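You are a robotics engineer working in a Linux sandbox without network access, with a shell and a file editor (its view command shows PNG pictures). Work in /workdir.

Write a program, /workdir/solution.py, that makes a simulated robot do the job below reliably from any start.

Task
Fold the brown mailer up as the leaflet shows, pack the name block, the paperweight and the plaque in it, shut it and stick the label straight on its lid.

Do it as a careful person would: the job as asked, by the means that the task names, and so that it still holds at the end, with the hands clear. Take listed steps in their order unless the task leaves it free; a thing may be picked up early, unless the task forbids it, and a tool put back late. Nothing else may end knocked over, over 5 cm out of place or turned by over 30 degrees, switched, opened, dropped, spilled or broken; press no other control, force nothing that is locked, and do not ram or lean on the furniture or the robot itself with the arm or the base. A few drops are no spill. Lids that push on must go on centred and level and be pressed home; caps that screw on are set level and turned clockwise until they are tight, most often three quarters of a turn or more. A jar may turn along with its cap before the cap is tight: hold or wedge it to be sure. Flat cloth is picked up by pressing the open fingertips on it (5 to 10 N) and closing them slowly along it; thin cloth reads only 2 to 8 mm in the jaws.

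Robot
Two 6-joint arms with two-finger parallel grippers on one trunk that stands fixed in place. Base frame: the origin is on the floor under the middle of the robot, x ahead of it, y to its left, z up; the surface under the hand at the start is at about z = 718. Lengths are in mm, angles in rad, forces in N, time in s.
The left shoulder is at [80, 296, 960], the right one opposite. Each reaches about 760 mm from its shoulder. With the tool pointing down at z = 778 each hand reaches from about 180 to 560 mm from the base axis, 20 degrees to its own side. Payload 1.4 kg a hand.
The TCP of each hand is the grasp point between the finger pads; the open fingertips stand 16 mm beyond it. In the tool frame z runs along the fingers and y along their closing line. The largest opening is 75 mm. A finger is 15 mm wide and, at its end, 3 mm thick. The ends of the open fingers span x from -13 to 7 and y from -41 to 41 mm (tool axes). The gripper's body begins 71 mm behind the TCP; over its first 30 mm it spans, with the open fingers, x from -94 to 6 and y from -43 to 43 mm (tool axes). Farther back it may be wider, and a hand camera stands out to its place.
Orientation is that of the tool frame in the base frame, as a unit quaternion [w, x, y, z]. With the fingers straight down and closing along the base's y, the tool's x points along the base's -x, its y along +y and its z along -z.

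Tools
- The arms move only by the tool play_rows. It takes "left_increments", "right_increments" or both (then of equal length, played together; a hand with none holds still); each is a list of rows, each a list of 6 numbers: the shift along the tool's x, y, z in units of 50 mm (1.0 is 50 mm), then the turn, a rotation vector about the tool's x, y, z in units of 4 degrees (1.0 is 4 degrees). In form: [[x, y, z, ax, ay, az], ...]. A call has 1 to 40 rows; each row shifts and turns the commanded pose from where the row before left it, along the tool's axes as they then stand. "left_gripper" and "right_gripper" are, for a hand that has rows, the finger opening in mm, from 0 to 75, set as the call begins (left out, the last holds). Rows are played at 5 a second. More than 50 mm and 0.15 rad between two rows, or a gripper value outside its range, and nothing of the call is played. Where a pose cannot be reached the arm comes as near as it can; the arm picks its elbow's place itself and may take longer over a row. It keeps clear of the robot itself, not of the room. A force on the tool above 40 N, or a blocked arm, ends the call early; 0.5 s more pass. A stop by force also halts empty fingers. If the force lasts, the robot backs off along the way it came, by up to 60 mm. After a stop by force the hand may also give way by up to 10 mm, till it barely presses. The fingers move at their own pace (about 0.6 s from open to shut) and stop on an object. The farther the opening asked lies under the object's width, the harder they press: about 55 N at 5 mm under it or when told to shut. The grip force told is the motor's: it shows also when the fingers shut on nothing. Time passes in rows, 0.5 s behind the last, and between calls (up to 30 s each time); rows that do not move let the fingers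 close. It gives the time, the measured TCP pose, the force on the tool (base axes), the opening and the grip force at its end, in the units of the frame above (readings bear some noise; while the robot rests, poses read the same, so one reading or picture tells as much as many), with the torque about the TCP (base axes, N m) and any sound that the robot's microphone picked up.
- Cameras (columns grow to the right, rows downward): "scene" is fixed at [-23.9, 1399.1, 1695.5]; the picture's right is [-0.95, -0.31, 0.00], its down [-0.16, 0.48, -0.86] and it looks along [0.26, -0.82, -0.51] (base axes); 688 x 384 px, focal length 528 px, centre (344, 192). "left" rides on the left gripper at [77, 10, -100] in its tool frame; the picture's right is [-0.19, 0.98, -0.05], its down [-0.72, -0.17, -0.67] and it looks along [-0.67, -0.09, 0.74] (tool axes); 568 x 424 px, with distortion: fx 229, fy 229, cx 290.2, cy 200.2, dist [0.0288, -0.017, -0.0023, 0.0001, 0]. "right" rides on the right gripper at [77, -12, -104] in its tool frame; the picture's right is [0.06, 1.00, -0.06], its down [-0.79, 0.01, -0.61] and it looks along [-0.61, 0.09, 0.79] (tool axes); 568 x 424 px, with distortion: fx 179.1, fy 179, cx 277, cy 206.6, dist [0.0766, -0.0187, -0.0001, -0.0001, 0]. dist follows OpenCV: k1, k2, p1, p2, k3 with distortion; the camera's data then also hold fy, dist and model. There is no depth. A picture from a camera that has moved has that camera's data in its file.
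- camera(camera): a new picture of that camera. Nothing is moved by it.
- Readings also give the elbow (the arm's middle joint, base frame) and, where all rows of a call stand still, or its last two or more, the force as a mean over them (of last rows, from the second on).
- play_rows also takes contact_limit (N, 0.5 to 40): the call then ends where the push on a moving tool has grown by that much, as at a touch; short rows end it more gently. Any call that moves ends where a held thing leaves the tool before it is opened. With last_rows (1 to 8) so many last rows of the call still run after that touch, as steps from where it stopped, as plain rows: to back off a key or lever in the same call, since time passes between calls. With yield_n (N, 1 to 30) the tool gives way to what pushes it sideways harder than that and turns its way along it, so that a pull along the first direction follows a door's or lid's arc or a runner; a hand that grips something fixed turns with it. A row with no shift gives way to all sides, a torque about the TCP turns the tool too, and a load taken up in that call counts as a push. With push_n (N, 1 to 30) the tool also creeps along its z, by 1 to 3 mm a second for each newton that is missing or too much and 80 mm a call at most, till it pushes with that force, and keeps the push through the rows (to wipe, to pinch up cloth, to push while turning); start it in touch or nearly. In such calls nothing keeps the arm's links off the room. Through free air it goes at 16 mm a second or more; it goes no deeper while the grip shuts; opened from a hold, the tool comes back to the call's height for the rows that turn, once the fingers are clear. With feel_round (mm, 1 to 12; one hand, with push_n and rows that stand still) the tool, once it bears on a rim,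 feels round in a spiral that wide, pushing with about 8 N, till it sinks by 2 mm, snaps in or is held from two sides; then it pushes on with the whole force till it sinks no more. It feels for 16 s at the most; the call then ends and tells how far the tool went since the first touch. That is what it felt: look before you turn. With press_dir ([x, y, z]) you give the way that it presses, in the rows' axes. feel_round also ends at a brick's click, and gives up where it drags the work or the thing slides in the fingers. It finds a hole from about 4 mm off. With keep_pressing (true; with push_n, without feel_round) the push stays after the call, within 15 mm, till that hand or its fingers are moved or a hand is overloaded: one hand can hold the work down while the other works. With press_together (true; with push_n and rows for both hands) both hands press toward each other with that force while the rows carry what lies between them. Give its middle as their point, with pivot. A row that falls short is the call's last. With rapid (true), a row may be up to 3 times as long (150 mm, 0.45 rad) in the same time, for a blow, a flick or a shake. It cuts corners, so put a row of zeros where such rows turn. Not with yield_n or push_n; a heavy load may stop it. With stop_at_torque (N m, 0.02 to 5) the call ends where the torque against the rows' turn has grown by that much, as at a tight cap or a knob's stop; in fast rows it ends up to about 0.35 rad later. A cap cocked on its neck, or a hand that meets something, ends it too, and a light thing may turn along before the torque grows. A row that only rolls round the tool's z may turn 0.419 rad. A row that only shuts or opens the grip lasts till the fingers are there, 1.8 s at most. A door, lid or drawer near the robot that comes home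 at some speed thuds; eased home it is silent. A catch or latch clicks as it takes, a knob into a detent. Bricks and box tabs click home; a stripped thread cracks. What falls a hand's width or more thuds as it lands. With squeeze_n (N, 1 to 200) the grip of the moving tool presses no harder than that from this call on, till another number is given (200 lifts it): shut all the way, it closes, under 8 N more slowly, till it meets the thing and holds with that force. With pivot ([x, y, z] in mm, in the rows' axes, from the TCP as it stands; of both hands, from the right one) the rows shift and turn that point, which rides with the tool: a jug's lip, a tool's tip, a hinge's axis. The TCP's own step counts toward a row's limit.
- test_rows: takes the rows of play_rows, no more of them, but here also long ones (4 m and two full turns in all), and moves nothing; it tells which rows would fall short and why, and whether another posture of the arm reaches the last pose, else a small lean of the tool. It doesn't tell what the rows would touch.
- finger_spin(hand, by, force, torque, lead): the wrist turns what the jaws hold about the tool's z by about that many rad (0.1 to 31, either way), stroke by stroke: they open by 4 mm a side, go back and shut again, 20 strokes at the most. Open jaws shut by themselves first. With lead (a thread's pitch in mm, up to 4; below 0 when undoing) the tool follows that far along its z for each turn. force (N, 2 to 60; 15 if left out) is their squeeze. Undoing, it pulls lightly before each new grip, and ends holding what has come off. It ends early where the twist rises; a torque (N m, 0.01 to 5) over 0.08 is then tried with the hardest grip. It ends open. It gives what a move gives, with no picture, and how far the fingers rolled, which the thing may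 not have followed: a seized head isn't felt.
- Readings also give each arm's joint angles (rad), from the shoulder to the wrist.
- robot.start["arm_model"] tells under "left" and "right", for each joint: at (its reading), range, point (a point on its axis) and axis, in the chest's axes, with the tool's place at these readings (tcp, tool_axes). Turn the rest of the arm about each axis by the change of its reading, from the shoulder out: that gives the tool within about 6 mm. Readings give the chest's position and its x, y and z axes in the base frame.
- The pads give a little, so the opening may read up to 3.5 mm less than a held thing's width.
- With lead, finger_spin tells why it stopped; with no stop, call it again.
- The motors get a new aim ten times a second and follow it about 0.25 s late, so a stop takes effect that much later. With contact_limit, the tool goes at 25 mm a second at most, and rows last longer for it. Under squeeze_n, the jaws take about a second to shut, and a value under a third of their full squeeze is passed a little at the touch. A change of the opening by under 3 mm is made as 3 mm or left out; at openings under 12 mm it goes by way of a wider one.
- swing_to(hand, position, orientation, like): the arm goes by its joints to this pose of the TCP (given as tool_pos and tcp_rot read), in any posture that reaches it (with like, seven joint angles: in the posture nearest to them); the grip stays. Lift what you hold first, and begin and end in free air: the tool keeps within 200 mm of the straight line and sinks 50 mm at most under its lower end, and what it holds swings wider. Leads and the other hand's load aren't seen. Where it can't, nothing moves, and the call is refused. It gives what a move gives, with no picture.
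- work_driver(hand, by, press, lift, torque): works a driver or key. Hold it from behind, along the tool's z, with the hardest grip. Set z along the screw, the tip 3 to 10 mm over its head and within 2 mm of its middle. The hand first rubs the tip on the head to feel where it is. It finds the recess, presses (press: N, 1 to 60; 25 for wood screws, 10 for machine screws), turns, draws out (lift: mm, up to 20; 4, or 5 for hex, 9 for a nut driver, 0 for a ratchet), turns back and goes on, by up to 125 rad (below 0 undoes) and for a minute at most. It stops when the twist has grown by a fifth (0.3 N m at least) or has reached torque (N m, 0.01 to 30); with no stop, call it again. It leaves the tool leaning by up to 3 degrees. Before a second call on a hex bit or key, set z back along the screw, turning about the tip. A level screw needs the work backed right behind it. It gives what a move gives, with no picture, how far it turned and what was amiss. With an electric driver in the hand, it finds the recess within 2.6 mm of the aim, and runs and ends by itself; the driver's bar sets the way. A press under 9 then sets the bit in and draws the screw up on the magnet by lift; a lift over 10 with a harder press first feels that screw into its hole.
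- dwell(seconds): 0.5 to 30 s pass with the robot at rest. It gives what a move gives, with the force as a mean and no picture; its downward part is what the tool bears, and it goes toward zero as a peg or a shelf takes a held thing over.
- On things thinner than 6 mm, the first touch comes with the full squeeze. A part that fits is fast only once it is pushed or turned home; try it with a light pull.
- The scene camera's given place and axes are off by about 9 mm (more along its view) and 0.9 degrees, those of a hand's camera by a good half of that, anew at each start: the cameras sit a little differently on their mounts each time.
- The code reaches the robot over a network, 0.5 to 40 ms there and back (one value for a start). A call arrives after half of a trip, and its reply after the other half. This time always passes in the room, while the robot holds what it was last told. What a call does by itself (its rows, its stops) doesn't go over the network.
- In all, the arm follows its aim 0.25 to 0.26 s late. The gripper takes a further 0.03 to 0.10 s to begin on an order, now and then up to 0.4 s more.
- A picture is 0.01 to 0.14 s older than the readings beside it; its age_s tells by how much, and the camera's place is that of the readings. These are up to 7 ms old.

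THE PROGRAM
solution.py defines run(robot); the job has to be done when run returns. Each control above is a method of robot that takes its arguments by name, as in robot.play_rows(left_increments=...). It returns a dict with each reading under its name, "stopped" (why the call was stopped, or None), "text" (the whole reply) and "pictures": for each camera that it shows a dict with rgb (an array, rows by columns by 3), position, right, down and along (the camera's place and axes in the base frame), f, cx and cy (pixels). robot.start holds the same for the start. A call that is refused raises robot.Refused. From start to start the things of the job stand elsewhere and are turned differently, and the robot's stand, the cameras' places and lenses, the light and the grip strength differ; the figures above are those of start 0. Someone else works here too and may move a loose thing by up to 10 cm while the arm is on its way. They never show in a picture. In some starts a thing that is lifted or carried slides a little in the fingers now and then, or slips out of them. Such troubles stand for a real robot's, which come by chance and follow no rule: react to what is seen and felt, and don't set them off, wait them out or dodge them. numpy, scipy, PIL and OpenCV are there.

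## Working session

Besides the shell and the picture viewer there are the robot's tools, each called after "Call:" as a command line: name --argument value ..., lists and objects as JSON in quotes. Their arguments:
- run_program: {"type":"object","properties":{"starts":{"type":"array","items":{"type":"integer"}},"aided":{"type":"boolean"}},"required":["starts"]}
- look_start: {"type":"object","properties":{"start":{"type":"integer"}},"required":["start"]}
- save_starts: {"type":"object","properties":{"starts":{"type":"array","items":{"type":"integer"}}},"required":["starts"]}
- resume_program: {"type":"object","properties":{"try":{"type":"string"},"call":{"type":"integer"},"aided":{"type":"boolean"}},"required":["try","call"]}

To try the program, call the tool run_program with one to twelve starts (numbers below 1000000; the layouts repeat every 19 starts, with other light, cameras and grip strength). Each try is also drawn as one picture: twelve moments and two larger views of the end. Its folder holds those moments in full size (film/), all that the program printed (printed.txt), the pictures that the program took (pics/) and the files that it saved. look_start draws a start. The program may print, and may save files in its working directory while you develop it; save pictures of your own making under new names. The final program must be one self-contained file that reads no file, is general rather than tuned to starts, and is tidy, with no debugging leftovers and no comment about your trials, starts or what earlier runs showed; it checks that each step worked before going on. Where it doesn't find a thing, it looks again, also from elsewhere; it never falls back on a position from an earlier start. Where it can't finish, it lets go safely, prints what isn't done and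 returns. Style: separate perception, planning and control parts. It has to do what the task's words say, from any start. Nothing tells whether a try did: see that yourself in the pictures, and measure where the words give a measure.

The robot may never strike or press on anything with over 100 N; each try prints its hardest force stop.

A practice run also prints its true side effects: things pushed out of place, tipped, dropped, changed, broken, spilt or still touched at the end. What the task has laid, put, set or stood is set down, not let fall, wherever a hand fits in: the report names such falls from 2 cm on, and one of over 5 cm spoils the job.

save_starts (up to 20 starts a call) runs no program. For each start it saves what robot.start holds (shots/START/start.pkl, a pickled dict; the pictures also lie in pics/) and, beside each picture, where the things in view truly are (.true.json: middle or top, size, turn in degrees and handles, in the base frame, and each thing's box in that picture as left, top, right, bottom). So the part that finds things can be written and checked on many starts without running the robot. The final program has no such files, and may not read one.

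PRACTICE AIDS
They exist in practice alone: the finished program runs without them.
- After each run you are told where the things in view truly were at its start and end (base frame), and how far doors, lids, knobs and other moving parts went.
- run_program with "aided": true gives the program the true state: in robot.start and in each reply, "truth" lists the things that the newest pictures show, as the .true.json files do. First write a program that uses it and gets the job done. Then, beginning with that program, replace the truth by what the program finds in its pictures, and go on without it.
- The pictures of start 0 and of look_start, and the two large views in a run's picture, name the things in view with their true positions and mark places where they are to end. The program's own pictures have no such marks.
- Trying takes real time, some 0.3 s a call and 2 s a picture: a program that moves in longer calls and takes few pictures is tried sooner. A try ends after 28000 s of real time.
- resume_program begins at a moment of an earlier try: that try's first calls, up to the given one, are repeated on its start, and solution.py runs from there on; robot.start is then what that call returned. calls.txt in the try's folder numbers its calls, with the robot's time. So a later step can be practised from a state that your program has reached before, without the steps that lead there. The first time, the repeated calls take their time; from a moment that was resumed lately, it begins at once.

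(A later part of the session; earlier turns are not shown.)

Call:
run_program --starts '[427,428,429,430,431,432,433,434,435,436,439,446]'

```text
start 427: the program ran to its end; ended at 2563 s after 1098 calls; force stops 2, the hardest at 40 N; side effects: none; picture: runs/140_start427/film.png
truly, at the start (base frame, mm): brown mailer middle [341.0, -165.0, 715.0], turned 79.0 degrees; name block middle [319.0, 81.0, 723.0], turned -119.0 degrees; brown mailer inside top [337.0, -164.0, 717.0], turned 79.0 degrees; paperweight middle [553.0, -99.0, 722.0], turned 153.0 degrees; plaque middle [508.0, -57.0, 722.0], turned 48.0 degrees; leaflet middle [502.0, -465.0, 846.0], turned -128.0 degrees; brown mailer right back ear middle [284.0, -43.0, 715.0], turned to 0.0 degrees (shut 90.0, open 0.0); brown mailer left inner wall middle [306.0, -339.0, 715.0], turned to 0.0 degrees (shut 90.0, open 0.0); brown mailer left front ear middle [398.0, -287.0, 715.0], turned to -0.0 degrees (shut 90.0, open 0.0); brown mailer left wall top middle [312.0, -309.0, 715.0], turned to 0.0 degrees (shut 90.0, open 0.0); brown mailer right lid wing middle [201.0, -39.0, 715.0], turned to 0.0 degrees (shut 90.0, open 0.0); brown mailer right inner wall middle [375.0, 9.0, 715.0], turned to 0.0 degrees (shut 90.0, open 0.0); brown mailer left outer wall middle [318.0, -279.0, 715.0], turned to -0.0 degrees (shut 90.0, open 0.0); brown mailer right wall top middle [369.0, -21.0, 715.0], turned to 0.0 degrees (shut 90.0, open 0.0); brown mailer right outer wall middle [363.0, -51.0, 715.0], turned to -0.0 degrees (shut 90.0, open 0.0); brown mailer left back ear middle [241.0, -256.0, 715.0], turned to 0.0 degrees (shut 90.0, open 0.0)
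truly, at the end (base frame, mm): brown mailer inside top [394.0, -78.0, 717.0], turned -80.0 degrees; label middle [393.0, -101.0, 770.0], turned -80.0 degrees; leaflet middle [502.0, -467.0, 846.0], turned -128.0 degrees; label feeder middle [147.0, -517.0, 751.0], turned -112.0 degrees; brown mailer right wall top middle [405.0, -163.0, 770.0], turned to 94.8 degrees (shut 90.0, open 0.0); brown mailer right outer wall middle [405.0, -166.0, 743.0], turned to 89.6 degrees (shut 90.0, open 0.0); brown mailer right lid wing middle [404.0, -153.0, 748.0], turned to 95.5 degrees (shut 90.0, open 0.0); brown mailer right inner wall middle [404.0, -160.0, 743.0], turned to 85.5 degrees (shut 90.0, open 0.0); brown mailer front wall middle [337.0, -89.0, 742.0], turned to 89.4 degrees (shut 90.0, open 0.0); brown mailer lid middle [390.0, -79.0, 768.0], turned to 91.5 degrees (shut 90.0, open 0.0); brown mailer tuck flap middle [340.0, -88.0, 741.0], turned to 88.0 degrees (shut 90.0, open 0.0); brown mailer back wall middle [442.0, -70.0, 743.0], turned to 91.1 degrees (shut 90.0, open 0.0); brown mailer left wall top middle [375.0, 5.0, 770.0], turned to 86.9 degrees (shut 90.0, open 0.0)
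truly, parts that move: brown mailer right back ear turns from 90 (shut) to 0 (open) degrees: 0 at the start, -26.9 to 146.9 on the way, 89.5 at the end; brown mailer left inner wall turns from 90 (shut) to 0 (open) degrees: 0 at the start, 0 to 108.8 on the way, 92.3 at the end; brown mailer left front ear turns from 90 (shut) to 0 (open) degrees: -0 at the start, -42.4 to 155.4 on the way, 89.5 at the end; brown mailer left wall top turns from 90 (shut) to 0 (open) degrees: 0 at the start, 0 to 104.6 on the way, 86.9 at the end; brown mailer right lid wing turns from 90 (shut) to 0 (open) degrees: 0 at the start, -0.6 to 163.8 on the way, 95.5 at the end; brown mailer right inner wall turns from 90 (shut) to 0 (open) degrees: 0 at the start, 0 to 110.8 on the way, 85.5 at the end; brown mailer left outer wall turns from 90 (shut) to 0 (open) degrees: -0 at the start, -0 to 90.5 on the way, 89.5 at the end; brown mailer right wall top turns from 90 (shut) to 0 (open) degrees: 0 at the start, -0.2 to 111.4 on the way, 94.8 at the end

start 428: the program ran to its end; ended at 2586 s after 1127 calls; force stops 2, the hardest at 40 N; side effects: none; picture: runs/140_start428/film.png
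truly, at the start (base frame, mm): brown mailer middle [321.0, -77.0, 727.0], turned -104.0 degrees; name block middle [330.0, 171.0, 734.0], turned -35.0 degrees; brown mailer inside top [325.0, -78.0, 728.0], turned -104.0 degrees; paperweight middle [588.0, -34.0, 733.0], turned -159.0 degrees; plaque middle [451.0, 144.0, 733.0], turned 52.0 degrees; label middle [234.0, -475.0, 801.0], turned -115.0 degrees; brown mailer right back ear middle [372.0, -201.0, 727.0], turned to 0.0 degrees (shut 90.0, open 0.0); brown mailer right outer wall middle [293.0, -189.0, 727.0], turned to -0.0 degrees (shut 90.0, open 0.0); brown mailer right wall top middle [286.0, -219.0, 727.0], turned to 0.0 degrees (shut 90.0, open 0.0); brown mailer right inner wall middle [278.0, -249.0, 727.0], turned to 0.0 degrees (shut 90.0, open 0.0); brown mailer right lid wing middle [454.0, -210.0, 727.0], turned to 0.0 degrees (shut 90.0, open 0.0); brown mailer back wall middle [400.0, -96.0, 727.0], turned to -0.0 degrees (shut 90.0, open 0.0); brown mailer right front ear middle [218.0, -163.0, 727.0], turned to -0.0 degrees (shut 90.0, open 0.0); brown mailer left front ear middle [270.0, 47.0, 727.0], turned to -0.0 degrees (shut 90.0, open 0.0); brown mailer lid middle [477.0, -116.0, 727.0], turned to -0.0 degrees (shut 90.0, open 0.0); brown mailer left outer wall middle [349.0, 36.0, 727.0], turned to -0.0 degrees (shut 90.0, open 0.0)
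truly, at the end (base frame, mm): label middle [438.0, -19.0, 781.0], turned -72.0 degrees; label feeder middle [273.0, -493.0, 763.0], turned -115.0 degrees; leaflet middle [595.0, -379.0, 858.0], turned -126.0 degrees; brown mailer left wall top middle [399.0, 83.0, 782.0], turned to 86.8 degrees (shut 90.0, open 0.0); brown mailer right wall top middle [455.0, -78.0, 782.0], turned to 89.1 degrees (shut 90.0, open 0.0); brown mailer left outer wall middle [398.0, 86.0, 755.0], turned to 89.5 degrees (shut 90.0, open 0.0); brown mailer left inner wall middle [401.0, 79.0, 755.0], turned to 92.5 degrees (shut 90.0, open 0.0); brown mailer left lid wing middle [403.0, 75.0, 760.0], turned to 90.5 degrees (shut 90.0, open 0.0); brown mailer right outer wall middle [456.0, -81.0, 755.0], turned to 89.5 degrees (shut 90.0, open 0.0); brown mailer right inner wall middle [454.0, -75.0, 755.0], turned to 90.3 degrees (shut 90.0, open 0.0); brown mailer right lid wing middle [452.0, -67.0, 760.0], turned to 99.0 degrees (shut 90.0, open 0.0); brown mailer front wall middle [376.0, -15.0, 754.0], turned to 89.4 degrees (shut 90.0, open 0.0); brown mailer tuck flap middle [379.0, -14.0, 753.0], turned to 88.0 degrees (shut 90.0, open 0.0)
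truly, parts that move: brown mailer right back ear turns from 90 (shut) to 0 (open) degrees: 0 at the start, -24.4 to 147.9 on the way, 89.5 at the end; brown mailer right outer wall turns from 90 (shut) to 0 (open) degrees: -0 at the start, -0 to 90.5 on the way, 89.5 at the end; brown mailer right wall top turns from 90 (shut) to 0 (open) degrees: 0 at the start, 0 to 107.9 on the way, 89.1 at the end; brown mailer right inner wall turns from 90 (shut) to 0 (open) degrees: 0 at the start, 0 to 111.4 on the way, 90.3 at the end; brown mailer right lid wing turns from 90 (shut) to 0 (open) degrees: 0 at the start, -0.1 to 168.4 on the way, 99 at the end; brown mailer back wall turns from 90 (shut) to 0 (open) degrees: -0 at the start, -0 to 144.9 on the way, 91.1 at the end; brown mailer right front ear turns from 90 (shut) to 0 (open) degrees: -0 at the start, -27.9 to 148.7 on the way, 89.5 at the end; brown mailer left front ear turns from 90 (shut) to 0 (open) degrees: -0 at the start, -27.9 to 153.7 on the way, 89.5 at the end

start 429: the program ran to its end; ended at 7440 s after 3143 calls; force stops 1, the hardest at 40 N; side effects: none; picture: runs/140_start429/film.png
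truly, at the start (base frame, mm): brown mailer middle [315.0, -92.0, 713.0], turned -105.0 degrees; name block middle [281.0, 161.0, 721.0], turned 94.0 degrees; brown mailer inside top [319.0, -93.0, 715.0], turned -105.0 degrees; paperweight middle [530.0, 44.0, 720.0], turned -143.0 degrees; plaque middle [645.0, 91.0, 720.0], turned -23.0 degrees; label middle [280.0, -502.0, 787.0], turned -77.0 degrees; brown mailer right back ear middle [363.0, -218.0, 713.0], turned to 0.0 degrees (shut 90.0, open 0.0); brown mailer right outer wall middle [284.0, -204.0, 713.0], turned to -0.0 degrees (shut 90.0, open 0.0); brown mailer back wall middle [393.0, -114.0, 713.0], turned to -0.0 degrees (shut 90.0, open 0.0); brown mailer right wall top middle [276.0, -234.0, 713.0], turned to 0.0 degrees (shut 90.0, open 0.0); brown mailer right lid wing middle [444.0, -229.0, 713.0], turned to 0.0 degrees (shut 90.0, open 0.0); brown mailer right inner wall middle [267.0, -263.0, 713.0], turned to 0.0 degrees (shut 90.0, open 0.0); brown mailer lid middle [469.0, -135.0, 713.0], turned to -0.0 degrees (shut 90.0, open 0.0); brown mailer right front ear middle [209.0, -175.0, 713.0], turned to -0.0 degrees (shut 90.0, open 0.0); brown mailer front wall middle [237.0, -71.0, 713.0], turned to 0.0 degrees (shut 90.0, open 0.0); brown mailer left back ear middle [420.0, -9.0, 713.0], turned to 0.0 degrees (shut 90.0, open 0.0)
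truly, at the end (base frame, mm): brown mailer middle [418.0, 22.0, 713.0], turned -99.0 degrees; name block middle [206.0, 108.0, 721.0], turned 92.0 degrees; brown mailer inside top [422.0, 21.0, 715.0], turned -99.0 degrees; plaque middle [414.0, 353.0, 720.0], turned 0.0 degrees; label middle [280.0, -502.0, 787.0], turned -77.0 degrees; label feeder middle [322.0, -492.0, 749.0], turned -77.0 degrees; brown mailer left wall top middle [432.0, 106.0, 768.0], turned to 89.8 degrees (shut 90.0, open 0.0); brown mailer right lid wing middle [476.0, -86.0, 817.0], turned to -0.0 degrees (shut 90.0, open 0.0); brown mailer left lid wing middle [507.0, 106.0, 817.0], turned to 0.0 degrees (shut 90.0, open 0.0); brown mailer left outer wall middle [432.0, 109.0, 741.0], turned to 89.5 degrees (shut 90.0, open 0.0); brown mailer right wall top middle [405.0, -63.0, 768.0], turned to 91.1 degrees (shut 90.0, open 0.0); brown mailer left inner wall middle [431.0, 102.0, 741.0], turned to 90.4 degrees (shut 90.0, open 0.0); brown mailer right front ear middle [375.0, -58.0, 740.0], turned to 89.5 degrees (shut 90.0, open 0.0); brown mailer right outer wall middle [404.0, -66.0, 741.0], turned to 89.5 degrees (shut 90.0, open 0.0); brown mailer right inner wall middle [405.0, -59.0, 741.0], turned to 89.0 degrees (shut 90.0, open 0.0); brown mailer right back ear middle [435.0, -67.0, 739.0], turned to 89.5 degrees (shut 90.0, open 0.0)
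truly, parts that move: brown mailer right back ear turns from 90 (shut) to 0 (open) degrees: 0 at the start, -53.5 to 147.8 on the way, 89.5 at the end; brown mailer right outer wall turns from 90 (shut) to 0 (open) degrees: -0 at the start, -0 to 90.5 on the way, 89.5 at the end; brown mailer back wall turns from 90 (shut) to 0 (open) degrees: -0 at the start, -0 to 153.1 on the way, 89.9 at the end; brown mailer right wall top turns from 90 (shut) to 0 (open) degrees: 0 at the start, 0 to 107.1 on the way, 91.1 at the end; brown mailer right lid wing turns from 90 (shut) to 0 (open) degrees: 0 at the start, 0 to 0 on the way, -0 at the end; brown mailer right inner wall turns from 90 (shut) to 0 (open) degrees: 0 at the start, 0 to 108.1 on the way, 89 at the end; brown mailer lid turns from 90 (shut) to 0 (open) degrees: -0 at the start, -45.3 to 32.2 on the way, -22.9 at the end; brown mailer right front ear turns from 90 (shut) to 0 (open) degrees: -0 at the start, -30.4 to 150 on the way, 89.5 at the end
Stopped: could not pack the name block. Not done: pack the name block, pack the paperweight, pack the plaque, bend the right wing, crimp the right wing, bend the left wing, crimp the left wing, bend the tuck flap, shut the lid, stick the label on, press the label down.

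start 430: the program ran to its end; ended at 2284 s after 1005 calls; force stops 2, the hardest at 40 N; side effects: none; picture: runs/140_start430/film.png
truly, at the start (base frame, mm): brown mailer middle [511.0, 172.0, 722.0], turned 162.0 degrees; name block middle [329.0, 469.0, 729.0], turned -57.0 degrees; brown mailer inside top [510.0, 168.0, 723.0], turned 162.0 degrees; paperweight middle [412.0, 360.0, 728.0], turned 90.0 degrees; plaque middle [491.0, 343.0, 728.0], turned 74.0 degrees; label middle [506.0, -257.0, 796.0], turned -57.0 degrees; brown mailer right lid wing middle [370.0, 48.0, 722.0], turned to 0.0 degrees (shut 90.0, open 0.0); brown mailer right front ear middle [433.0, 281.0, 722.0], turned to -0.0 degrees (shut 90.0, open 0.0); brown mailer right back ear middle [384.0, 129.0, 722.0], turned to 0.0 degrees (shut 90.0, open 0.0); brown mailer tuck flap middle [440.0, -53.0, 722.0], turned to -0.0 degrees (shut 90.0, open 0.0); brown mailer lid middle [463.0, 19.0, 722.0], turned to -0.0 degrees (shut 90.0, open 0.0); brown mailer right inner wall middle [343.0, 226.0, 722.0], turned to 0.0 degrees (shut 90.0, open 0.0); brown mailer right wall top middle [372.0, 217.0, 722.0], turned to 0.0 degrees (shut 90.0, open 0.0); brown mailer right outer wall middle [401.0, 208.0, 722.0], turned to -0.0 degrees (shut 90.0, open 0.0); brown mailer back wall middle [487.0, 95.0, 722.0], turned to -0.0 degrees (shut 90.0, open 0.0); brown mailer front wall middle [536.0, 249.0, 722.0], turned to 0.0 degrees (shut 90.0, open 0.0)
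truly, at the end (base frame, mm): label middle [460.0, 66.0, 777.0], turned -69.0 degrees; brown mailer left wall top middle [420.0, 164.0, 777.0], turned to 87.4 degrees (shut 90.0, open 0.0); brown mailer left outer wall middle [419.0, 167.0, 750.0], turned to 89.5 degrees (shut 90.0, open 0.0); brown mailer left lid wing middle [425.0, 153.0, 755.0], turned to 100.9 degrees (shut 90.0, open 0.0); label feeder middle [542.0, -234.0, 758.0], turned -57.0 degrees; brown mailer lid middle [451.0, 84.0, 775.0], turned to 91.5 degrees (shut 90.0, open 0.0); brown mailer front wall middle [400.0, 65.0, 749.0], turned to 89.4 degrees (shut 90.0, open 0.0); brown mailer tuck flap middle [403.0, 66.0, 748.0], turned to 88.0 degrees (shut 90.0, open 0.0); brown mailer back wall middle [500.0, 103.0, 750.0], turned to 91.1 degrees (shut 90.0, open 0.0)
truly, parts that move: brown mailer right lid wing turns from 90 (shut) to 0 (open) degrees: 0 at the start, -0.6 to 171.3 on the way, 101.9 at the end; brown mailer right front ear turns from 90 (shut) to 0 (open) degrees: -0 at the start, -27.9 to 147.8 on the way, 89.5 at the end; brown mailer right back ear turns from 90 (shut) to 0 (open) degrees: 0 at the start, -16.3 to 147.1 on the way, 89.5 at the end; brown mailer tuck flap turns from 90 (shut) to 0 (open) degrees: -0 at the start, -1.4 to 116.6 on the way, 88 at the end; brown mailer lid turns from 90 (shut) to 0 (open) degrees: -0 at the start, -33.1 to 91.5 on the way, 91.5 at the end; brown mailer right inner wall turns from 90 (shut) to 0 (open) degrees: 0 at the start, 0 to 111.5 on the way, 91.3 at the end; brown mailer right wall top turns from 90 (shut) to 0 (open) degrees: 0 at the start, 0 to 101.4 on the way, 88 at the end; brown mailer right outer wall turns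 from 90 (shut) to 0 (open) degrees: -0 at the start, -0 to 90.5 on the way, 89.5 at the end

start 431: the program ran to its end; ended at 2880 s after 1221 calls; force stops 2, the hardest at 40 N; side effects: none; picture: runs/140_start431/film.png
truly, at the start (base frame, mm): brown mailer middle [316.0, 127.0, 730.0], turned -135.0 degrees; name block middle [207.0, 340.0, 738.0], turned 72.0 degrees; brown mailer inside top [319.0, 124.0, 732.0], turned -135.0 degrees; paperweight middle [376.0, 382.0, 737.0], turned -75.0 degrees; plaque middle [269.0, 448.0, 737.0], turned 128.0 degrees; label middle [390.0, -197.0, 804.0], turned -90.0 degrees; brown mailer right back ear middle [295.0, -6.0, 730.0], turned to 0.0 degrees (shut 90.0, open 0.0); brown mailer right outer wall middle [234.0, 46.0, 730.0], turned to -0.0 degrees (shut 90.0, open 0.0); brown mailer right wall top middle [212.0, 24.0, 730.0], turned to -0.0 degrees (shut 90.0, open 0.0); brown mailer right inner wall middle [190.0, 2.0, 730.0], turned to -0.0 degrees (shut 90.0, open 0.0); brown mailer right lid wing middle [361.0, -56.0, 730.0], turned to 0.0 degrees (shut 90.0, open 0.0); brown mailer back wall middle [373.0, 70.0, 730.0], turned to -0.0 degrees (shut 90.0, open 0.0); brown mailer right front ear middle [183.0, 108.0, 730.0], turned to -0.0 degrees (shut 90.0, open 0.0); brown mailer left front ear middle [337.0, 260.0, 730.0], turned to -0.0 degrees (shut 90.0, open 0.0); brown mailer lid middle [429.0, 13.0, 730.0], turned to -0.0 degrees (shut 90.0, open 0.0); brown mailer front wall middle [259.0, 185.0, 730.0], turned to 0.0 degrees (shut 90.0, open 0.0)
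truly, at the end (base frame, mm): label middle [366.0, 76.0, 785.0], turned -104.0 degrees; brown mailer left wall top middle [383.0, 184.0, 785.0], turned to 94.6 degrees (shut 90.0, open 0.0); brown mailer left outer wall middle [383.0, 187.0, 758.0], turned to 89.5 degrees (shut 90.0, open 0.0); brown mailer left lid wing middle [381.0, 174.0, 763.0], turned to 94.6 degrees (shut 90.0, open 0.0); brown mailer left inner wall middle [382.0, 180.0, 758.0], turned to 85.3 degrees (shut 90.0, open 0.0); label feeder middle [433.0, -197.0, 766.0], turned -90.0 degrees; brown mailer lid middle [366.0, 100.0, 783.0], turned to 91.5 degrees (shut 90.0, open 0.0); brown mailer front wall middle [313.0, 111.0, 758.0], turned to 89.4 degrees (shut 90.0, open 0.0); brown mailer tuck flap middle [316.0, 111.0, 757.0], turned to 88.0 degrees (shut 90.0, open 0.0); brown mailer back wall middle [417.0, 90.0, 758.0], turned to 91.1 degrees (shut 90.0, open 0.0); brown mailer right wall top middle [348.0, 17.0, 786.0], turned to 89.6 degrees (shut 90.0, open 0.0); brown mailer right lid wing middle [351.0, 28.0, 763.0], turned to 99.1 degrees (shut 90.0, open 0.0); brown mailer right inner wall middle [349.0, 21.0, 759.0], turned to 89.7 degrees (shut 90.0, open 0.0); brown mailer right outer wall middle [347.0, 14.0, 758.0], turned to 89.5 degrees (shut 90.0, open 0.0)
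truly, parts that move: brown mailer right back ear turns from 90 (shut) to 0 (open) degrees: 0 at the start, -60.1 to 146.9 on the way, 89.5 at the end; brown mailer right outer wall turns from 90 (shut) to 0 (open) degrees: -0 at the start, -0 to 90.5 on the way, 89.5 at the end; brown mailer right wall top turns from 90 (shut) to 0 (open) degrees: -0 at the start, -0.1 to 89.6 on the way, 89.6 at the end; brown mailer right inner wall turns from 90 (shut) to 0 (open) degrees: -0 at the start, -0 to 110.6 on the way, 89.7 at the end; brown mailer right lid wing turns from 90 (shut) to 0 (open) degrees: 0 at the start, 0 to 172 on the way, 99.1 at the end; brown mailer back wall turns from 90 (shut) to 0 (open) degrees: -0 at the start, -0 to 155.1 on the way, 91.1 at the end; brown mailer right front ear turns from 90 (shut) to 0 (open) degrees: -0 at the start, -27.9 to 148.7 on the way, 89.5 at the end; brown mailer left front ear turns from 90 (shut) to 0 (open) degrees: -0 at the start, -27.9 to 154.5 on the way, 89.5 at the end

start 432: the program ran to its end; ended at 2411 s after 1082 calls; force stops 1, the hardest at 40 N; side effects: none; picture: runs/140_start432/film.png
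truly, at the start (base frame, mm): brown mailer middle [410.0, 15.0, 723.0], turned -104.0 degrees; name block middle [585.0, 172.0, 730.0], turned 44.0 degrees; brown mailer inside top [414.0, 14.0, 724.0], turned -104.0 degrees; paperweight middle [419.0, 371.0, 729.0], turned -82.0 degrees; plaque middle [430.0, 281.0, 729.0], turned -94.0 degrees; label middle [569.0, -254.0, 797.0], turned -50.0 degrees; brown mailer left front ear middle [359.0, 139.0, 723.0], turned to -0.0 degrees (shut 90.0, open 0.0); brown mailer left inner wall middle [452.0, 187.0, 723.0], turned to 0.0 degrees (shut 90.0, open 0.0); brown mailer left wall top middle [445.0, 158.0, 723.0], turned to 0.0 degrees (shut 90.0, open 0.0); brown mailer left outer wall middle [438.0, 128.0, 723.0], turned to -0.0 degrees (shut 90.0, open 0.0); brown mailer front wall middle [332.0, 34.0, 723.0], turned to 0.0 degrees (shut 90.0, open 0.0); brown mailer left back ear middle [513.0, 101.0, 723.0], turned to 0.0 degrees (shut 90.0, open 0.0); brown mailer back wall middle [489.0, -4.0, 723.0], turned to -0.0 degrees (shut 90.0, open 0.0); brown mailer right front ear middle [307.0, -71.0, 723.0], turned to -0.0 degrees (shut 90.0, open 0.0); brown mailer left lid wing middle [590.0, 71.0, 723.0], turned to 0.0 degrees (shut 90.0, open 0.0); brown mailer right inner wall middle [368.0, -157.0, 723.0], turned to 0.0 degrees (shut 90.0, open 0.0)
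truly, at the end (base frame, mm): brown mailer inside top [401.0, -20.0, 724.0], turned -71.0 degrees; label middle [405.0, -40.0, 777.0], turned -72.0 degrees; brown mailer right wall top middle [424.0, -102.0, 778.0], turned to 89.6 degrees (shut 90.0, open 0.0); brown mailer left wall top middle [370.0, 59.0, 778.0], turned to 92.7 degrees (shut 90.0, open 0.0); brown mailer right outer wall middle [425.0, -105.0, 751.0], turned to 89.5 degrees (shut 90.0, open 0.0); brown mailer left outer wall middle [369.0, 62.0, 751.0], turned to 89.5 degrees (shut 90.0, open 0.0); brown mailer right inner wall middle [423.0, -98.0, 751.0], turned to 89.7 degrees (shut 90.0, open 0.0); brown mailer right lid wing middle [421.0, -91.0, 756.0], turned to 99.8 degrees (shut 90.0, open 0.0); brown mailer left inner wall middle [371.0, 56.0, 750.0], turned to 87.0 degrees (shut 90.0, open 0.0); brown mailer left lid wing middle [374.0, 48.0, 756.0], turned to 100.9 degrees (shut 90.0, open 0.0); brown mailer front wall middle [346.0, -39.0, 750.0], turned to 89.4 degrees (shut 90.0, open 0.0); brown mailer tuck flap middle [349.0, -38.0, 749.0], turned to 88.0 degrees (shut 90.0, open 0.0); brown mailer lid middle [397.0, -21.0, 775.0], turned to 91.5 degrees (shut 90.0, open 0.0); label feeder middle [602.0, -226.0, 759.0], turned -50.0 degrees
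truly, parts that move: brown mailer left front ear turns from 90 (shut) to 0 (open) degrees: -0 at the start, -29.7 to 153.2 on the way, 89.5 at the end; brown mailer left inner wall turns from 90 (shut) to 0 (open) degrees: 0 at the start, 0 to 110.3 on the way, 87 at the end; brown mailer left wall top turns from 90 (shut) to 0 (open) degrees: 0 at the start, -0.2 to 106.3 on the way, 92.7 at the end; brown mailer left outer wall turns from 90 (shut) to 0 (open) degrees: -0 at the start, -0 to 90.5 on the way, 89.5 at the end; brown mailer front wall turns from 90 (shut) to 0 (open) degrees: 0 at the start, 0 to 147.2 on the way, 89.4 at the end; brown mailer left back ear turns from 90 (shut) to 0 (open) degrees: 0 at the start, -43.2 to 146.8 on the way, 89.5 at the end; brown mailer back wall turns from 90 (shut) to 0 (open) degrees: -0 at the start, -0 to 150.3 on the way, 91.1 at the end; brown mailer right front ear turns from 90 (shut) to 0 (open) degrees: -0 at the start, -29.7 to 149.4 on the way, 89.5 at the end

start 433: the program ran to its end; ended at 2591 s after 1141 calls; force stops 2, the hardest at 40 N; side effects: none; picture: runs/140_start433/film.png
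truly, at the start (base frame, mm): brown mailer middle [473.0, -41.0, 729.0], turned 144.0 degrees; name block middle [279.0, 285.0, 736.0], turned 45.0 degrees; brown mailer inside top [470.0, -45.0, 730.0], turned 144.0 degrees; paperweight middle [367.0, 245.0, 735.0], turned 34.0 degrees; plaque middle [454.0, 275.0, 735.0], turned 29.0 degrees; label middle [497.0, -376.0, 803.0], turned -52.0 degrees; brown mailer lid middle [377.0, -171.0, 729.0], turned to -0.0 degrees (shut 90.0, open 0.0); brown mailer back wall middle [425.0, -107.0, 729.0], turned to -0.0 degrees (shut 90.0, open 0.0); brown mailer right lid wing middle [299.0, -114.0, 729.0], turned to 0.0 degrees (shut 90.0, open 0.0); brown mailer tuck flap middle [333.0, -232.0, 729.0], turned to -0.0 degrees (shut 90.0, open 0.0); brown mailer right inner wall middle [330.0, 64.0, 729.0], turned to 0.0 degrees (shut 90.0, open 0.0); brown mailer right front ear middle [433.0, 87.0, 729.0], turned to -0.0 degrees (shut 90.0, open 0.0); brown mailer right back ear middle [338.0, -41.0, 729.0], turned to 0.0 degrees (shut 90.0, open 0.0); brown mailer left lid wing middle [455.0, -229.0, 729.0], turned to 0.0 degrees (shut 90.0, open 0.0); brown mailer right wall top middle [354.0, 46.0, 729.0], turned to 0.0 degrees (shut 90.0, open 0.0); brown mailer right outer wall middle [379.0, 27.0, 729.0], turned to -0.0 degrees (shut 90.0, open 0.0)
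truly, at the end (base frame, mm): brown mailer inside top [414.0, -21.0, 730.0], turned -70.0 degrees; label middle [420.0, -41.0, 784.0], turned -71.0 degrees; label feeder middle [531.0, -350.0, 765.0], turned -52.0 degrees; brown mailer right wall top middle [439.0, -103.0, 784.0], turned to 90.2 degrees (shut 90.0, open 0.0); brown mailer left wall top middle [382.0, 58.0, 784.0], turned to 85.1 degrees (shut 90.0, open 0.0); brown mailer right outer wall middle [440.0, -106.0, 757.0], turned to 89.5 degrees (shut 90.0, open 0.0); brown mailer right inner wall middle [438.0, -99.0, 757.0], turned to 89.1 degrees (shut 90.0, open 0.0); brown mailer right lid wing middle [436.0, -93.0, 762.0], turned to 95.4 degrees (shut 90.0, open 0.0); brown mailer left outer wall middle [381.0, 61.0, 757.0], turned to 89.5 degrees (shut 90.0, open 0.0); brown mailer left inner wall middle [383.0, 54.0, 758.0], turned to 94.1 degrees (shut 90.0, open 0.0); brown mailer left lid wing middle [386.0, 49.0, 762.0], turned to 93.3 degrees (shut 90.0, open 0.0); brown mailer front wall middle [360.0, -40.0, 756.0], turned to 89.3 degrees (shut 90.0, open 0.0); brown mailer tuck flap middle [363.0, -39.0, 755.0], turned to 88.1 degrees (shut 90.0, open 0.0); brown mailer lid middle [411.0, -22.0, 782.0], turned to 91.4 degrees (shut 90.0, open 0.0)
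truly, parts that move: brown mailer lid turns from 90 (shut) to 0 (open) degrees: -0 at the start, -42.2 to 91.4 on the way, 91.4 at the end; brown mailer back wall turns from 90 (shut) to 0 (open) degrees: -0 at the start, -0 to 151.4 on the way, 91.1 at the end; brown mailer right lid wing turns from 90 (shut) to 0 (open) degrees: 0 at the start, -0.7 to 160.6 on the way, 95.4 at the end; brown mailer tuck flap turns from 90 (shut) to 0 (open) degrees: -0 at the start, -1 to 131.3 on the way, 88.1 at the end; brown mailer right inner wall turns from 90 (shut) to 0 (open) degrees: 0 at the start, -0.8 to 108 on the way, 89.1 at the end; brown mailer right front ear turns from 90 (shut) to 0 (open) degrees: -0 at the start, -27.9 to 148.5 on the way, 89.5 at the end; brown mailer right back ear turns from 90 (shut) to 0 (open) degrees: 0 at the start, -47.4 to 148.6 on the way, 89.5 at the end; brown mailer left lid wing turns from 90 (shut) to 0 (open) degrees: 0 at the start, -0.3 to 157.4 on the way, 93.3 at the end

start 434: the program ran to its end; ended at 2531 s after 1115 calls; force stops 1, the hardest at 40 N; side effects: none; picture: runs/140_start434/film.png
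truly, at the start (base frame, mm): brown mailer middle [401.0, -133.0, 714.0], turned -79.0 degrees; name block middle [513.0, 178.0, 722.0], turned -80.0 degrees; brown mailer inside top [405.0, -132.0, 716.0], turned -79.0 degrees; paperweight middle [637.0, 142.0, 721.0], turned 123.0 degrees; plaque middle [483.0, 74.0, 721.0], turned 59.0 degrees; label middle [480.0, -420.0, 788.0], turned -111.0 degrees; brown mailer right front ear middle [344.0, -254.0, 714.0], turned to -0.0 degrees (shut 90.0, open 0.0); brown mailer front wall middle [322.0, -148.0, 714.0], turned to 0.0 degrees (shut 90.0, open 0.0); brown mailer right outer wall middle [424.0, -247.0, 714.0], turned to -0.0 degrees (shut 90.0, open 0.0); brown mailer right wall top middle [430.0, -277.0, 714.0], turned to 0.0 degrees (shut 90.0, open 0.0); brown mailer right inner wall middle [436.0, -307.0, 714.0], turned to 0.0 degrees (shut 90.0, open 0.0); brown mailer right back ear middle [501.0, -224.0, 714.0], turned to 0.0 degrees (shut 90.0, open 0.0); brown mailer left front ear middle [302.0, -42.0, 714.0], turned to -0.0 degrees (shut 90.0, open 0.0); brown mailer back wall middle [481.0, -117.0, 714.0], turned to -0.0 degrees (shut 90.0, open 0.0); brown mailer left outer wall middle [379.0, -19.0, 714.0], turned to -0.0 degrees (shut 90.0, open 0.0); label feeder middle [520.0, -435.0, 750.0], turned -111.0 degrees
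truly, at the end (base frame, mm): label middle [412.0, -121.0, 769.0], turned -80.0 degrees; brown mailer right wall top middle [421.0, -185.0, 769.0], turned to 88.5 degrees (shut 90.0, open 0.0); brown mailer right outer wall middle [422.0, -189.0, 742.0], turned to 89.5 degrees (shut 90.0, open 0.0); brown mailer right inner wall middle [421.0, -182.0, 742.0], turned to 90.8 degrees (shut 90.0, open 0.0); brown mailer right lid wing middle [420.0, -173.0, 747.0], turned to 100.9 degrees (shut 90.0, open 0.0); label feeder middle [520.0, -435.0, 750.0], turned -111.0 degrees; brown mailer front wall middle [354.0, -111.0, 741.0], turned to 89.4 degrees (shut 90.0, open 0.0); brown mailer tuck flap middle [356.0, -110.0, 741.0], turned to 88.0 degrees (shut 90.0, open 0.0); brown mailer lid middle [407.0, -101.0, 767.0], turned to 91.5 degrees (shut 90.0, open 0.0); brown mailer back wall middle [459.0, -92.0, 742.0], turned to 91.1 degrees (shut 90.0, open 0.0); brown mailer left wall top middle [392.0, -17.0, 769.0], turned to 86.0 degrees (shut 90.0, open 0.0); brown mailer left lid wing middle [395.0, -29.0, 747.0], turned to 100.5 degrees (shut 90.0, open 0.0); brown mailer left inner wall middle [393.0, -21.0, 743.0], turned to 93.2 degrees (shut 90.0, open 0.0)
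truly, parts that move: brown mailer right front ear turns from 90 (shut) to 0 (open) degrees: -0 at the start, -25.1 to 150.4 on the way, 89.5 at the end; brown mailer front wall turns from 90 (shut) to 0 (open) degrees: 0 at the start, 0 to 145.2 on the way, 89.4 at the end; brown mailer right outer wall turns from 90 (shut) to 0 (open) degrees: -0 at the start, -0 to 92 on the way, 89.5 at the end; brown mailer right wall top turns from 90 (shut) to 0 (open) degrees: 0 at the start, -0.2 to 109.2 on the way, 88.5 at the end; brown mailer right inner wall turns from 90 (shut) to 0 (open) degrees: 0 at the start, -1.5 to 111 on the way, 90.8 at the end; brown mailer right back ear turns from 90 (shut) to 0 (open) degrees: 0 at the start, -14.9 to 144.2 on the way, 89.5 at the end; brown mailer left front ear turns from 90 (shut) to 0 (open) degrees: -0 at the start, -25.1 to 154.7 on the way, 89.5 at the end; brown mailer back wall turns from 90 (shut) to 0 (open) degrees: -0 at the start, -0 to 141.8 on the way, 91.1 at the end

start 435: the program ran to its end; ended at 2112 s after 910 calls; force stops 1, the hardest at 40 N; side effects: none; picture: runs/140_start435/film.png
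truly, at the start (base frame, mm): brown mailer middle [451.0, -50.0, 729.0], turned -25.0 degrees; name block middle [403.0, 373.0, 737.0], turned -93.0 degrees; brown mailer inside top [453.0, -46.0, 731.0], turned -25.0 degrees; paperweight middle [505.0, 316.0, 736.0], turned 33.0 degrees; plaque middle [351.0, 282.0, 736.0], turned 152.0 degrees; label middle [560.0, -261.0, 803.0], turned -78.0 degrees; brown mailer left lid wing middle [430.0, 137.0, 729.0], turned to 0.0 degrees (shut 90.0, open 0.0); brown mailer left back ear middle [386.0, 68.0, 729.0], turned to 0.0 degrees (shut 90.0, open 0.0); brown mailer left inner wall middle [290.0, 24.0, 729.0], turned to 0.0 degrees (shut 90.0, open 0.0); brown mailer left wall top middle [318.0, 11.0, 729.0], turned to 0.0 degrees (shut 90.0, open 0.0); brown mailer left outer wall middle [346.0, -1.0, 729.0], turned to -0.0 degrees (shut 90.0, open 0.0); brown mailer lid middle [518.0, 96.0, 729.0], turned to -0.0 degrees (shut 90.0, open 0.0); brown mailer tuck flap middle [550.0, 165.0, 729.0], turned to -0.0 degrees (shut 90.0, open 0.0); brown mailer back wall middle [485.0, 24.0, 729.0], turned to -0.0 degrees (shut 90.0, open 0.0); brown mailer left front ear middle [320.0, -77.0, 729.0], turned to -0.0 degrees (shut 90.0, open 0.0); brown mailer right lid wing middle [607.0, 56.0, 729.0], turned to 0.0 degrees (shut 90.0, open 0.0)
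truly, at the end (base frame, mm): brown mailer inside top [410.0, 5.0, 731.0], turned -71.0 degrees; label middle [412.0, -15.0, 784.0], turned -71.0 degrees; brown mailer left wall top middle [378.0, 84.0, 784.0], turned to 91.4 degrees (shut 90.0, open 0.0); brown mailer left outer wall middle [377.0, 87.0, 757.0], turned to 89.5 degrees (shut 90.0, open 0.0); brown mailer left lid wing middle [382.0, 73.0, 763.0], turned to 100.0 degrees (shut 90.0, open 0.0); brown mailer right wall top middle [434.0, -77.0, 785.0], turned to 90.0 degrees (shut 90.0, open 0.0); brown mailer right outer wall middle [435.0, -80.0, 757.0], turned to 89.5 degrees (shut 90.0, open 0.0); brown mailer right inner wall middle [433.0, -73.0, 758.0], turned to 89.3 degrees (shut 90.0, open 0.0); brown mailer right lid wing middle [431.0, -65.0, 763.0], turned to 102.4 degrees (shut 90.0, open 0.0); label feeder middle [602.0, -251.0, 765.0], turned -78.0 degrees; brown mailer front wall middle [355.0, -14.0, 757.0], turned to 89.4 degrees (shut 90.0, open 0.0); brown mailer tuck flap middle [358.0, -13.0, 756.0], turned to 88.0 degrees (shut 90.0, open 0.0); brown mailer lid middle [407.0, 4.0, 782.0], turned to 91.5 degrees (shut 90.0, open 0.0)
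truly, parts that move: brown mailer left lid wing turns from 90 (shut) to 0 (open) degrees: 0 at the start, 0 to 169.9 on the way, 100 at the end; brown mailer left back ear turns from 90 (shut) to 0 (open) degrees: 0 at the start, -53.1 to 145.8 on the way, 89.5 at the end; brown mailer left inner wall turns from 90 (shut) to 0 (open) degrees: 0 at the start, -0.1 to 108.9 on the way, 87.9 at the end; brown mailer left wall top turns from 90 (shut) to 0 (open) degrees: 0 at the start, 0 to 106.7 on the way, 91.4 at the end; brown mailer left outer wall turns from 90 (shut) to 0 (open) degrees: -0 at the start, -0 to 90.5 on the way, 89.5 at the end; brown mailer lid turns from 90 (shut) to 0 (open) degrees: -0 at the start, -46.7 to 91.5 on the way, 91.5 at the end; brown mailer tuck flap turns from 90 (shut) to 0 (open) degrees: -0 at the start, -1.3 to 116.4 on the way, 88 at the end; brown mailer back wall turns from 90 (shut) to 0 (open) degrees: -0 at the start, -0 to 153 on the way, 91.1 at the end

start 436: the program ran to its end; ended at 2342 s after 1025 calls; force stops 1, the hardest at 40 N; side effects: none; picture: runs/140_start436/film.png
truly, at the start (base frame, mm): brown mailer middle [326.0, -6.0, 712.0], turned -51.0 degrees; name block middle [236.0, 461.0, 720.0], turned 154.0 degrees; brown mailer inside top [329.0, -3.0, 714.0], turned -51.0 degrees; paperweight middle [545.0, 282.0, 719.0], turned 81.0 degrees; plaque middle [437.0, 247.0, 719.0], turned -67.0 degrees; label middle [526.0, -283.0, 786.0], turned -121.0 degrees; brown mailer front wall middle [263.0, -56.0, 712.0], turned to 0.0 degrees (shut 90.0, open 0.0); brown mailer right front ear middle [331.0, -140.0, 712.0], turned to -0.0 degrees (shut 90.0, open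 0.0); brown mailer left front ear middle [196.0, 29.0, 712.0], turned to -0.0 degrees (shut 90.0, open 0.0); brown mailer right outer wall middle [398.0, -96.0, 712.0], turned to -0.0 degrees (shut 90.0, open 0.0); brown mailer left outer wall middle [254.0, 85.0, 712.0], turned to -0.0 degrees (shut 90.0, open 0.0); brown mailer back wall middle [390.0, 45.0, 712.0], turned to -0.0 degrees (shut 90.0, open 0.0); brown mailer right wall top middle [418.0, -121.0, 712.0], turned to 0.0 degrees (shut 90.0, open 0.0); brown mailer left wall top middle [235.0, 109.0, 712.0], turned to 0.0 degrees (shut 90.0, open 0.0); brown mailer left back ear middle [321.0, 129.0, 712.0], turned to 0.0 degrees (shut 90.0, open 0.0); brown mailer right inner wall middle [436.0, -144.0, 712.0], turned to 0.0 degrees (shut 90.0, open 0.0)
truly, at the end (base frame, mm): label middle [388.0, -104.0, 767.0], turned -82.0 degrees; brown mailer right wall top middle [400.0, -167.0, 767.0], turned to 91.4 degrees (shut 90.0, open 0.0); brown mailer right outer wall middle [401.0, -171.0, 740.0], turned to 89.5 degrees (shut 90.0, open 0.0); brown mailer right lid wing middle [399.0, -158.0, 745.0], turned to 93.8 degrees (shut 90.0, open 0.0); brown mailer right inner wall middle [400.0, -163.0, 740.0], turned to 87.9 degrees (shut 90.0, open 0.0); brown mailer front wall middle [334.0, -91.0, 740.0], turned to 89.4 degrees (shut 90.0, open 0.0); brown mailer lid middle [388.0, -83.0, 765.0], turned to 91.5 degrees (shut 90.0, open 0.0); brown mailer tuck flap middle [337.0, -91.0, 739.0], turned to 88.0 degrees (shut 90.0, open 0.0); label feeder middle [563.0, -305.0, 748.0], turned -121.0 degrees; brown mailer back wall middle [440.0, -75.0, 740.0], turned to 91.1 degrees (shut 90.0, open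 0.0); brown mailer left wall top middle [375.0, 1.0, 768.0], turned to 88.1 degrees (shut 90.0, open 0.0)
truly, parts that move: brown mailer front wall turns from 90 (shut) to 0 (open) degrees: 0 at the start, 0 to 146.8 on the way, 89.4 at the end; brown mailer right front ear turns from 90 (shut) to 0 (open) degrees: -0 at the start, -27.9 to 150.9 on the way, 89.5 at the end; brown mailer left front ear turns from 90 (shut) to 0 (open) degrees: -0 at the start, -27.9 to 155.2 on the way, 89.5 at the end; brown mailer right outer wall turns from 90 (shut) to 0 (open) degrees: -0 at the start, -0 to 90.5 on the way, 89.5 at the end; brown mailer left outer wall turns from 90 (shut) to 0 (open) degrees: -0 at the start, -0 to 90.5 on the way, 89.5 at the end; brown mailer back wall turns from 90 (shut) to 0 (open) degrees: -0 at the start, -0 to 153.3 on the way, 91.1 at the end; brown mailer right wall top turns from 90 (shut) to 0 (open) degrees: 0 at the start, -0.2 to 108.2 on the way, 91.4 at the end; brown mailer left wall top turns from 90 (shut) to 0 (open) degrees: 0 at the start, 0 to 107.5 on the way, 88.1 at the end

start 439: the program ran to its end; ended at 2082 s after 883 calls; force stops 2, the hardest at 41 N; side effects: none; picture: runs/140_start439/film.png
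truly, at the start (base frame, mm): brown mailer middle [346.0, 165.0, 723.0], turned -51.0 degrees; name block middle [196.0, 552.0, 731.0], turned 126.0 degrees; brown mailer inside top [349.0, 167.0, 725.0], turned -51.0 degrees; paperweight middle [304.0, 385.0, 730.0], turned -175.0 degrees; plaque middle [305.0, 564.0, 730.0], turned 176.0 degrees; label middle [355.0, -132.0, 797.0], turned -42.0 degrees; brown mailer front wall middle [283.0, 114.0, 723.0], turned to 0.0 degrees (shut 90.0, open 0.0); brown mailer right front ear middle [351.0, 30.0, 723.0], turned to -0.0 degrees (shut 90.0, open 0.0); label feeder middle [384.0, -100.0, 759.0], turned -42.0 degrees; brown mailer left inner wall middle [236.0, 303.0, 723.0], turned to 0.0 degrees (shut 90.0, open 0.0); brown mailer right outer wall middle [418.0, 74.0, 723.0], turned to -0.0 degrees (shut 90.0, open 0.0); brown mailer left wall top middle [254.0, 280.0, 723.0], turned to 0.0 degrees (shut 90.0, open 0.0); brown mailer left front ear middle [216.0, 200.0, 723.0], turned to -0.0 degrees (shut 90.0, open 0.0); brown mailer left outer wall middle [274.0, 255.0, 723.0], turned to -0.0 degrees (shut 90.0, open 0.0); brown mailer right wall top middle [437.0, 50.0, 723.0], turned to 0.0 degrees (shut 90.0, open 0.0); brown mailer left back ear middle [341.0, 299.0, 723.0], turned to 0.0 degrees (shut 90.0, open 0.0)
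truly, at the end (base frame, mm): brown mailer middle [482.0, 156.0, 723.0], turned -93.0 degrees; name block middle [196.0, 552.0, 731.0], turned 126.0 degrees; brown mailer inside top [486.0, 156.0, 725.0], turned -93.0 degrees; paperweight middle [364.0, 702.0, 730.0], turned -44.0 degrees; plaque middle [305.0, 564.0, 730.0], turned 176.0 degrees; label middle [355.0, -132.0, 797.0], turned -42.0 degrees; brown mailer left front ear middle [449.0, 244.0, 754.0], turned to 86.7 degrees (shut 90.0, open 0.0); brown mailer left inner wall middle [490.0, 327.0, 753.0], turned to 5.3 degrees (shut 90.0, open 0.0); brown mailer left wall top middle [489.0, 301.0, 738.0], turned to 10.4 degrees (shut 90.0, open 0.0); brown mailer front wall middle [422.0, 159.0, 750.0], turned to 76.1 degrees (shut 90.0, open 0.0); brown mailer left outer wall middle [488.0, 271.0, 730.0], turned to 14.2 degrees (shut 90.0, open 0.0); brown mailer left lid wing middle [572.0, 249.0, 822.0], turned to 0.0 degrees (shut 90.0, open 0.0); label feeder middle [384.0, -100.0, 759.0], turned -42.0 degrees; brown mailer left back ear middle [519.0, 247.0, 750.0], turned to 71.9 degrees (shut 90.0, open 0.0); brown mailer lid middle [567.0, 152.0, 821.0], turned to -30.7 degrees (shut 90.0, open 0.0); brown mailer tuck flap middle [609.0, 150.0, 884.0], turned to -1.2 degrees (shut 90.0, open 0.0)
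truly, parts that move: brown mailer front wall turns from 90 (shut) to 0 (open) degrees: 0 at the start, 0 to 139.2 on the way, 76.1 at the end; brown mailer right front ear turns from 90 (shut) to 0 (open) degrees: -0 at the start, -10.2 to 148 on the way, 87.4 at the end; brown mailer left inner wall turns from 90 (shut) to 0 (open) degrees: 0 at the start, 0 to 14.6 on the way, 5.3 at the end; brown mailer right outer wall turns from 90 (shut) to 0 (open) degrees: -0 at the start, -0 to 90.6 on the way, 47.9 at the end; brown mailer left wall top turns from 90 (shut) to 0 (open) degrees: 0 at the start, 0 to 26.3 on the way, 10.4 at the end; brown mailer left front ear turns from 90 (shut) to 0 (open) degrees: -0 at the start, -10.2 to 149.8 on the way, 86.7 at the end; brown mailer left outer wall turns from 90 (shut) to 0 (open) degrees: -0 at the start, -0 to 60.9 on the way, 14.2 at the end; brown mailer right wall top turns from 90 (shut) to 0 (open) degrees: 0 at the start, -0.1 to 101.7 on the way, 50 at the end
Stopped: could not roll the right side in; the tabs do not click home; the mailer has moved. Not done: roll the right side in, roll the left side in, pack the name block, pack the paperweight, pack the plaque, bend the right wing, crimp the right wing, bend the left wing, crimp the left wing, bend the tuck flap, shut the lid, stick the label on, press the label down.

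start 446: the program ran to its end; ended at 2613 s after 1094 calls; force stops 0; side effects: none; picture: runs/140_start446/film.png
truly, at the start (base frame, mm): brown mailer middle [341.0, -165.0, 715.0], turned 79.0 degrees; name block middle [319.0, 81.0, 723.0], turned -119.0 degrees; brown mailer inside top [337.0, -164.0, 717.0], turned 79.0 degrees; paperweight middle [553.0, -99.0, 722.0], turned 153.0 degrees; plaque middle [508.0, -57.0, 722.0], turned 48.0 degrees; label middle [107.0, -501.0, 789.0], turned -112.0 degrees; leaflet middle [502.0, -465.0, 846.0], turned -128.0 degrees; brown mailer right back ear middle [284.0, -43.0, 715.0], turned to 0.0 degrees (shut 90.0, open 0.0); brown mailer left front ear middle [398.0, -287.0, 715.0], turned to -0.0 degrees (shut 90.0, open 0.0); brown mailer left inner wall middle [306.0, -339.0, 715.0], turned to 0.0 degrees (shut 90.0, open 0.0); brown mailer right lid wing middle [201.0, -39.0, 715.0], turned to 0.0 degrees (shut 90.0, open 0.0); brown mailer left wall top middle [312.0, -309.0, 715.0], turned to 0.0 degrees (shut 90.0, open 0.0); brown mailer right wall top middle [369.0, -21.0, 715.0], turned to 0.0 degrees (shut 90.0, open 0.0); brown mailer right inner wall middle [375.0, 9.0, 715.0], turned to 0.0 degrees (shut 90.0, open 0.0); brown mailer right outer wall middle [363.0, -51.0, 715.0], turned to -0.0 degrees (shut 90.0, open 0.0); brown mailer left outer wall middle [318.0, -279.0, 715.0], turned to -0.0 degrees (shut 90.0, open 0.0)
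truly, at the end (base frame, mm): brown mailer inside top [397.0, -60.0, 717.0], turned -80.0 degrees; label middle [398.0, -82.0, 770.0], turned -81.0 degrees; leaflet middle [505.0, -467.0, 846.0], turned -127.0 degrees; label feeder middle [147.0, -517.0, 751.0], turned -112.0 degrees; brown mailer right wall top middle [408.0, -145.0, 770.0], turned to 91.4 degrees (shut 90.0, open 0.0); brown mailer right outer wall middle [409.0, -148.0, 743.0], turned to 89.5 degrees (shut 90.0, open 0.0); brown mailer right inner wall middle [407.0, -141.0, 743.0], turned to 87.9 degrees (shut 90.0, open 0.0); brown mailer right lid wing middle [407.0, -132.0, 748.0], turned to 101.5 degrees (shut 90.0, open 0.0); brown mailer front wall middle [340.0, -70.0, 742.0], turned to 89.4 degrees (shut 90.0, open 0.0); brown mailer tuck flap middle [343.0, -69.0, 741.0], turned to 88.0 degrees (shut 90.0, open 0.0); brown mailer lid middle [394.0, -61.0, 768.0], turned to 91.5 degrees (shut 90.0, open 0.0); brown mailer left wall top middle [378.0, 23.0, 770.0], turned to 90.1 degrees (shut 90.0, open 0.0); brown mailer left outer wall middle [378.0, 27.0, 743.0], turned to 89.5 degrees (shut 90.0, open 0.0); brown mailer left inner wall middle [379.0, 20.0, 743.0], turned to 89.2 degrees (shut 90.0, open 0.0); brown mailer back wall middle [445.0, -51.0, 743.0], turned to 91.1 degrees (shut 90.0, open 0.0); brown mailer left lid wing middle [381.0, 15.0, 748.0], turned to 90.5 degrees (shut 90.0, open 0.0)
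truly, parts that move: brown mailer right back ear turns from 90 (shut) to 0 (open) degrees: 0 at the start, -26.6 to 146.9 on the way, 89.5 at the end; brown mailer left front ear turns from 90 (shut) to 0 (open) degrees: -0 at the start, -37.1 to 154.6 on the way, 89.5 at the end; brown mailer left inner wall turns from 90 (shut) to 0 (open) degrees: 0 at the start, 0 to 108.2 on the way, 89.2 at the end; brown mailer right lid wing turns from 90 (shut) to 0 (open) degrees: 0 at the start, -0.4 to 172 on the way, 101.5 at the end; brown mailer left wall top turns from 90 (shut) to 0 (open) degrees: 0 at the start, 0 to 106.3 on the way, 90.1 at the end; brown mailer right wall top turns from 90 (shut) to 0 (open) degrees: 0 at the start, -0.2 to 107 on the way, 91.4 at the end; brown mailer right inner wall turns from 90 (shut) to 0 (open) degrees: 0 at the start, 0 to 107 on the way, 87.9 at the end; brown mailer right outer wall turns from 90 (shut) to 0 (open) degrees: -0 at the start, -0 to 90.5 on the way, 89.5 at the end
```

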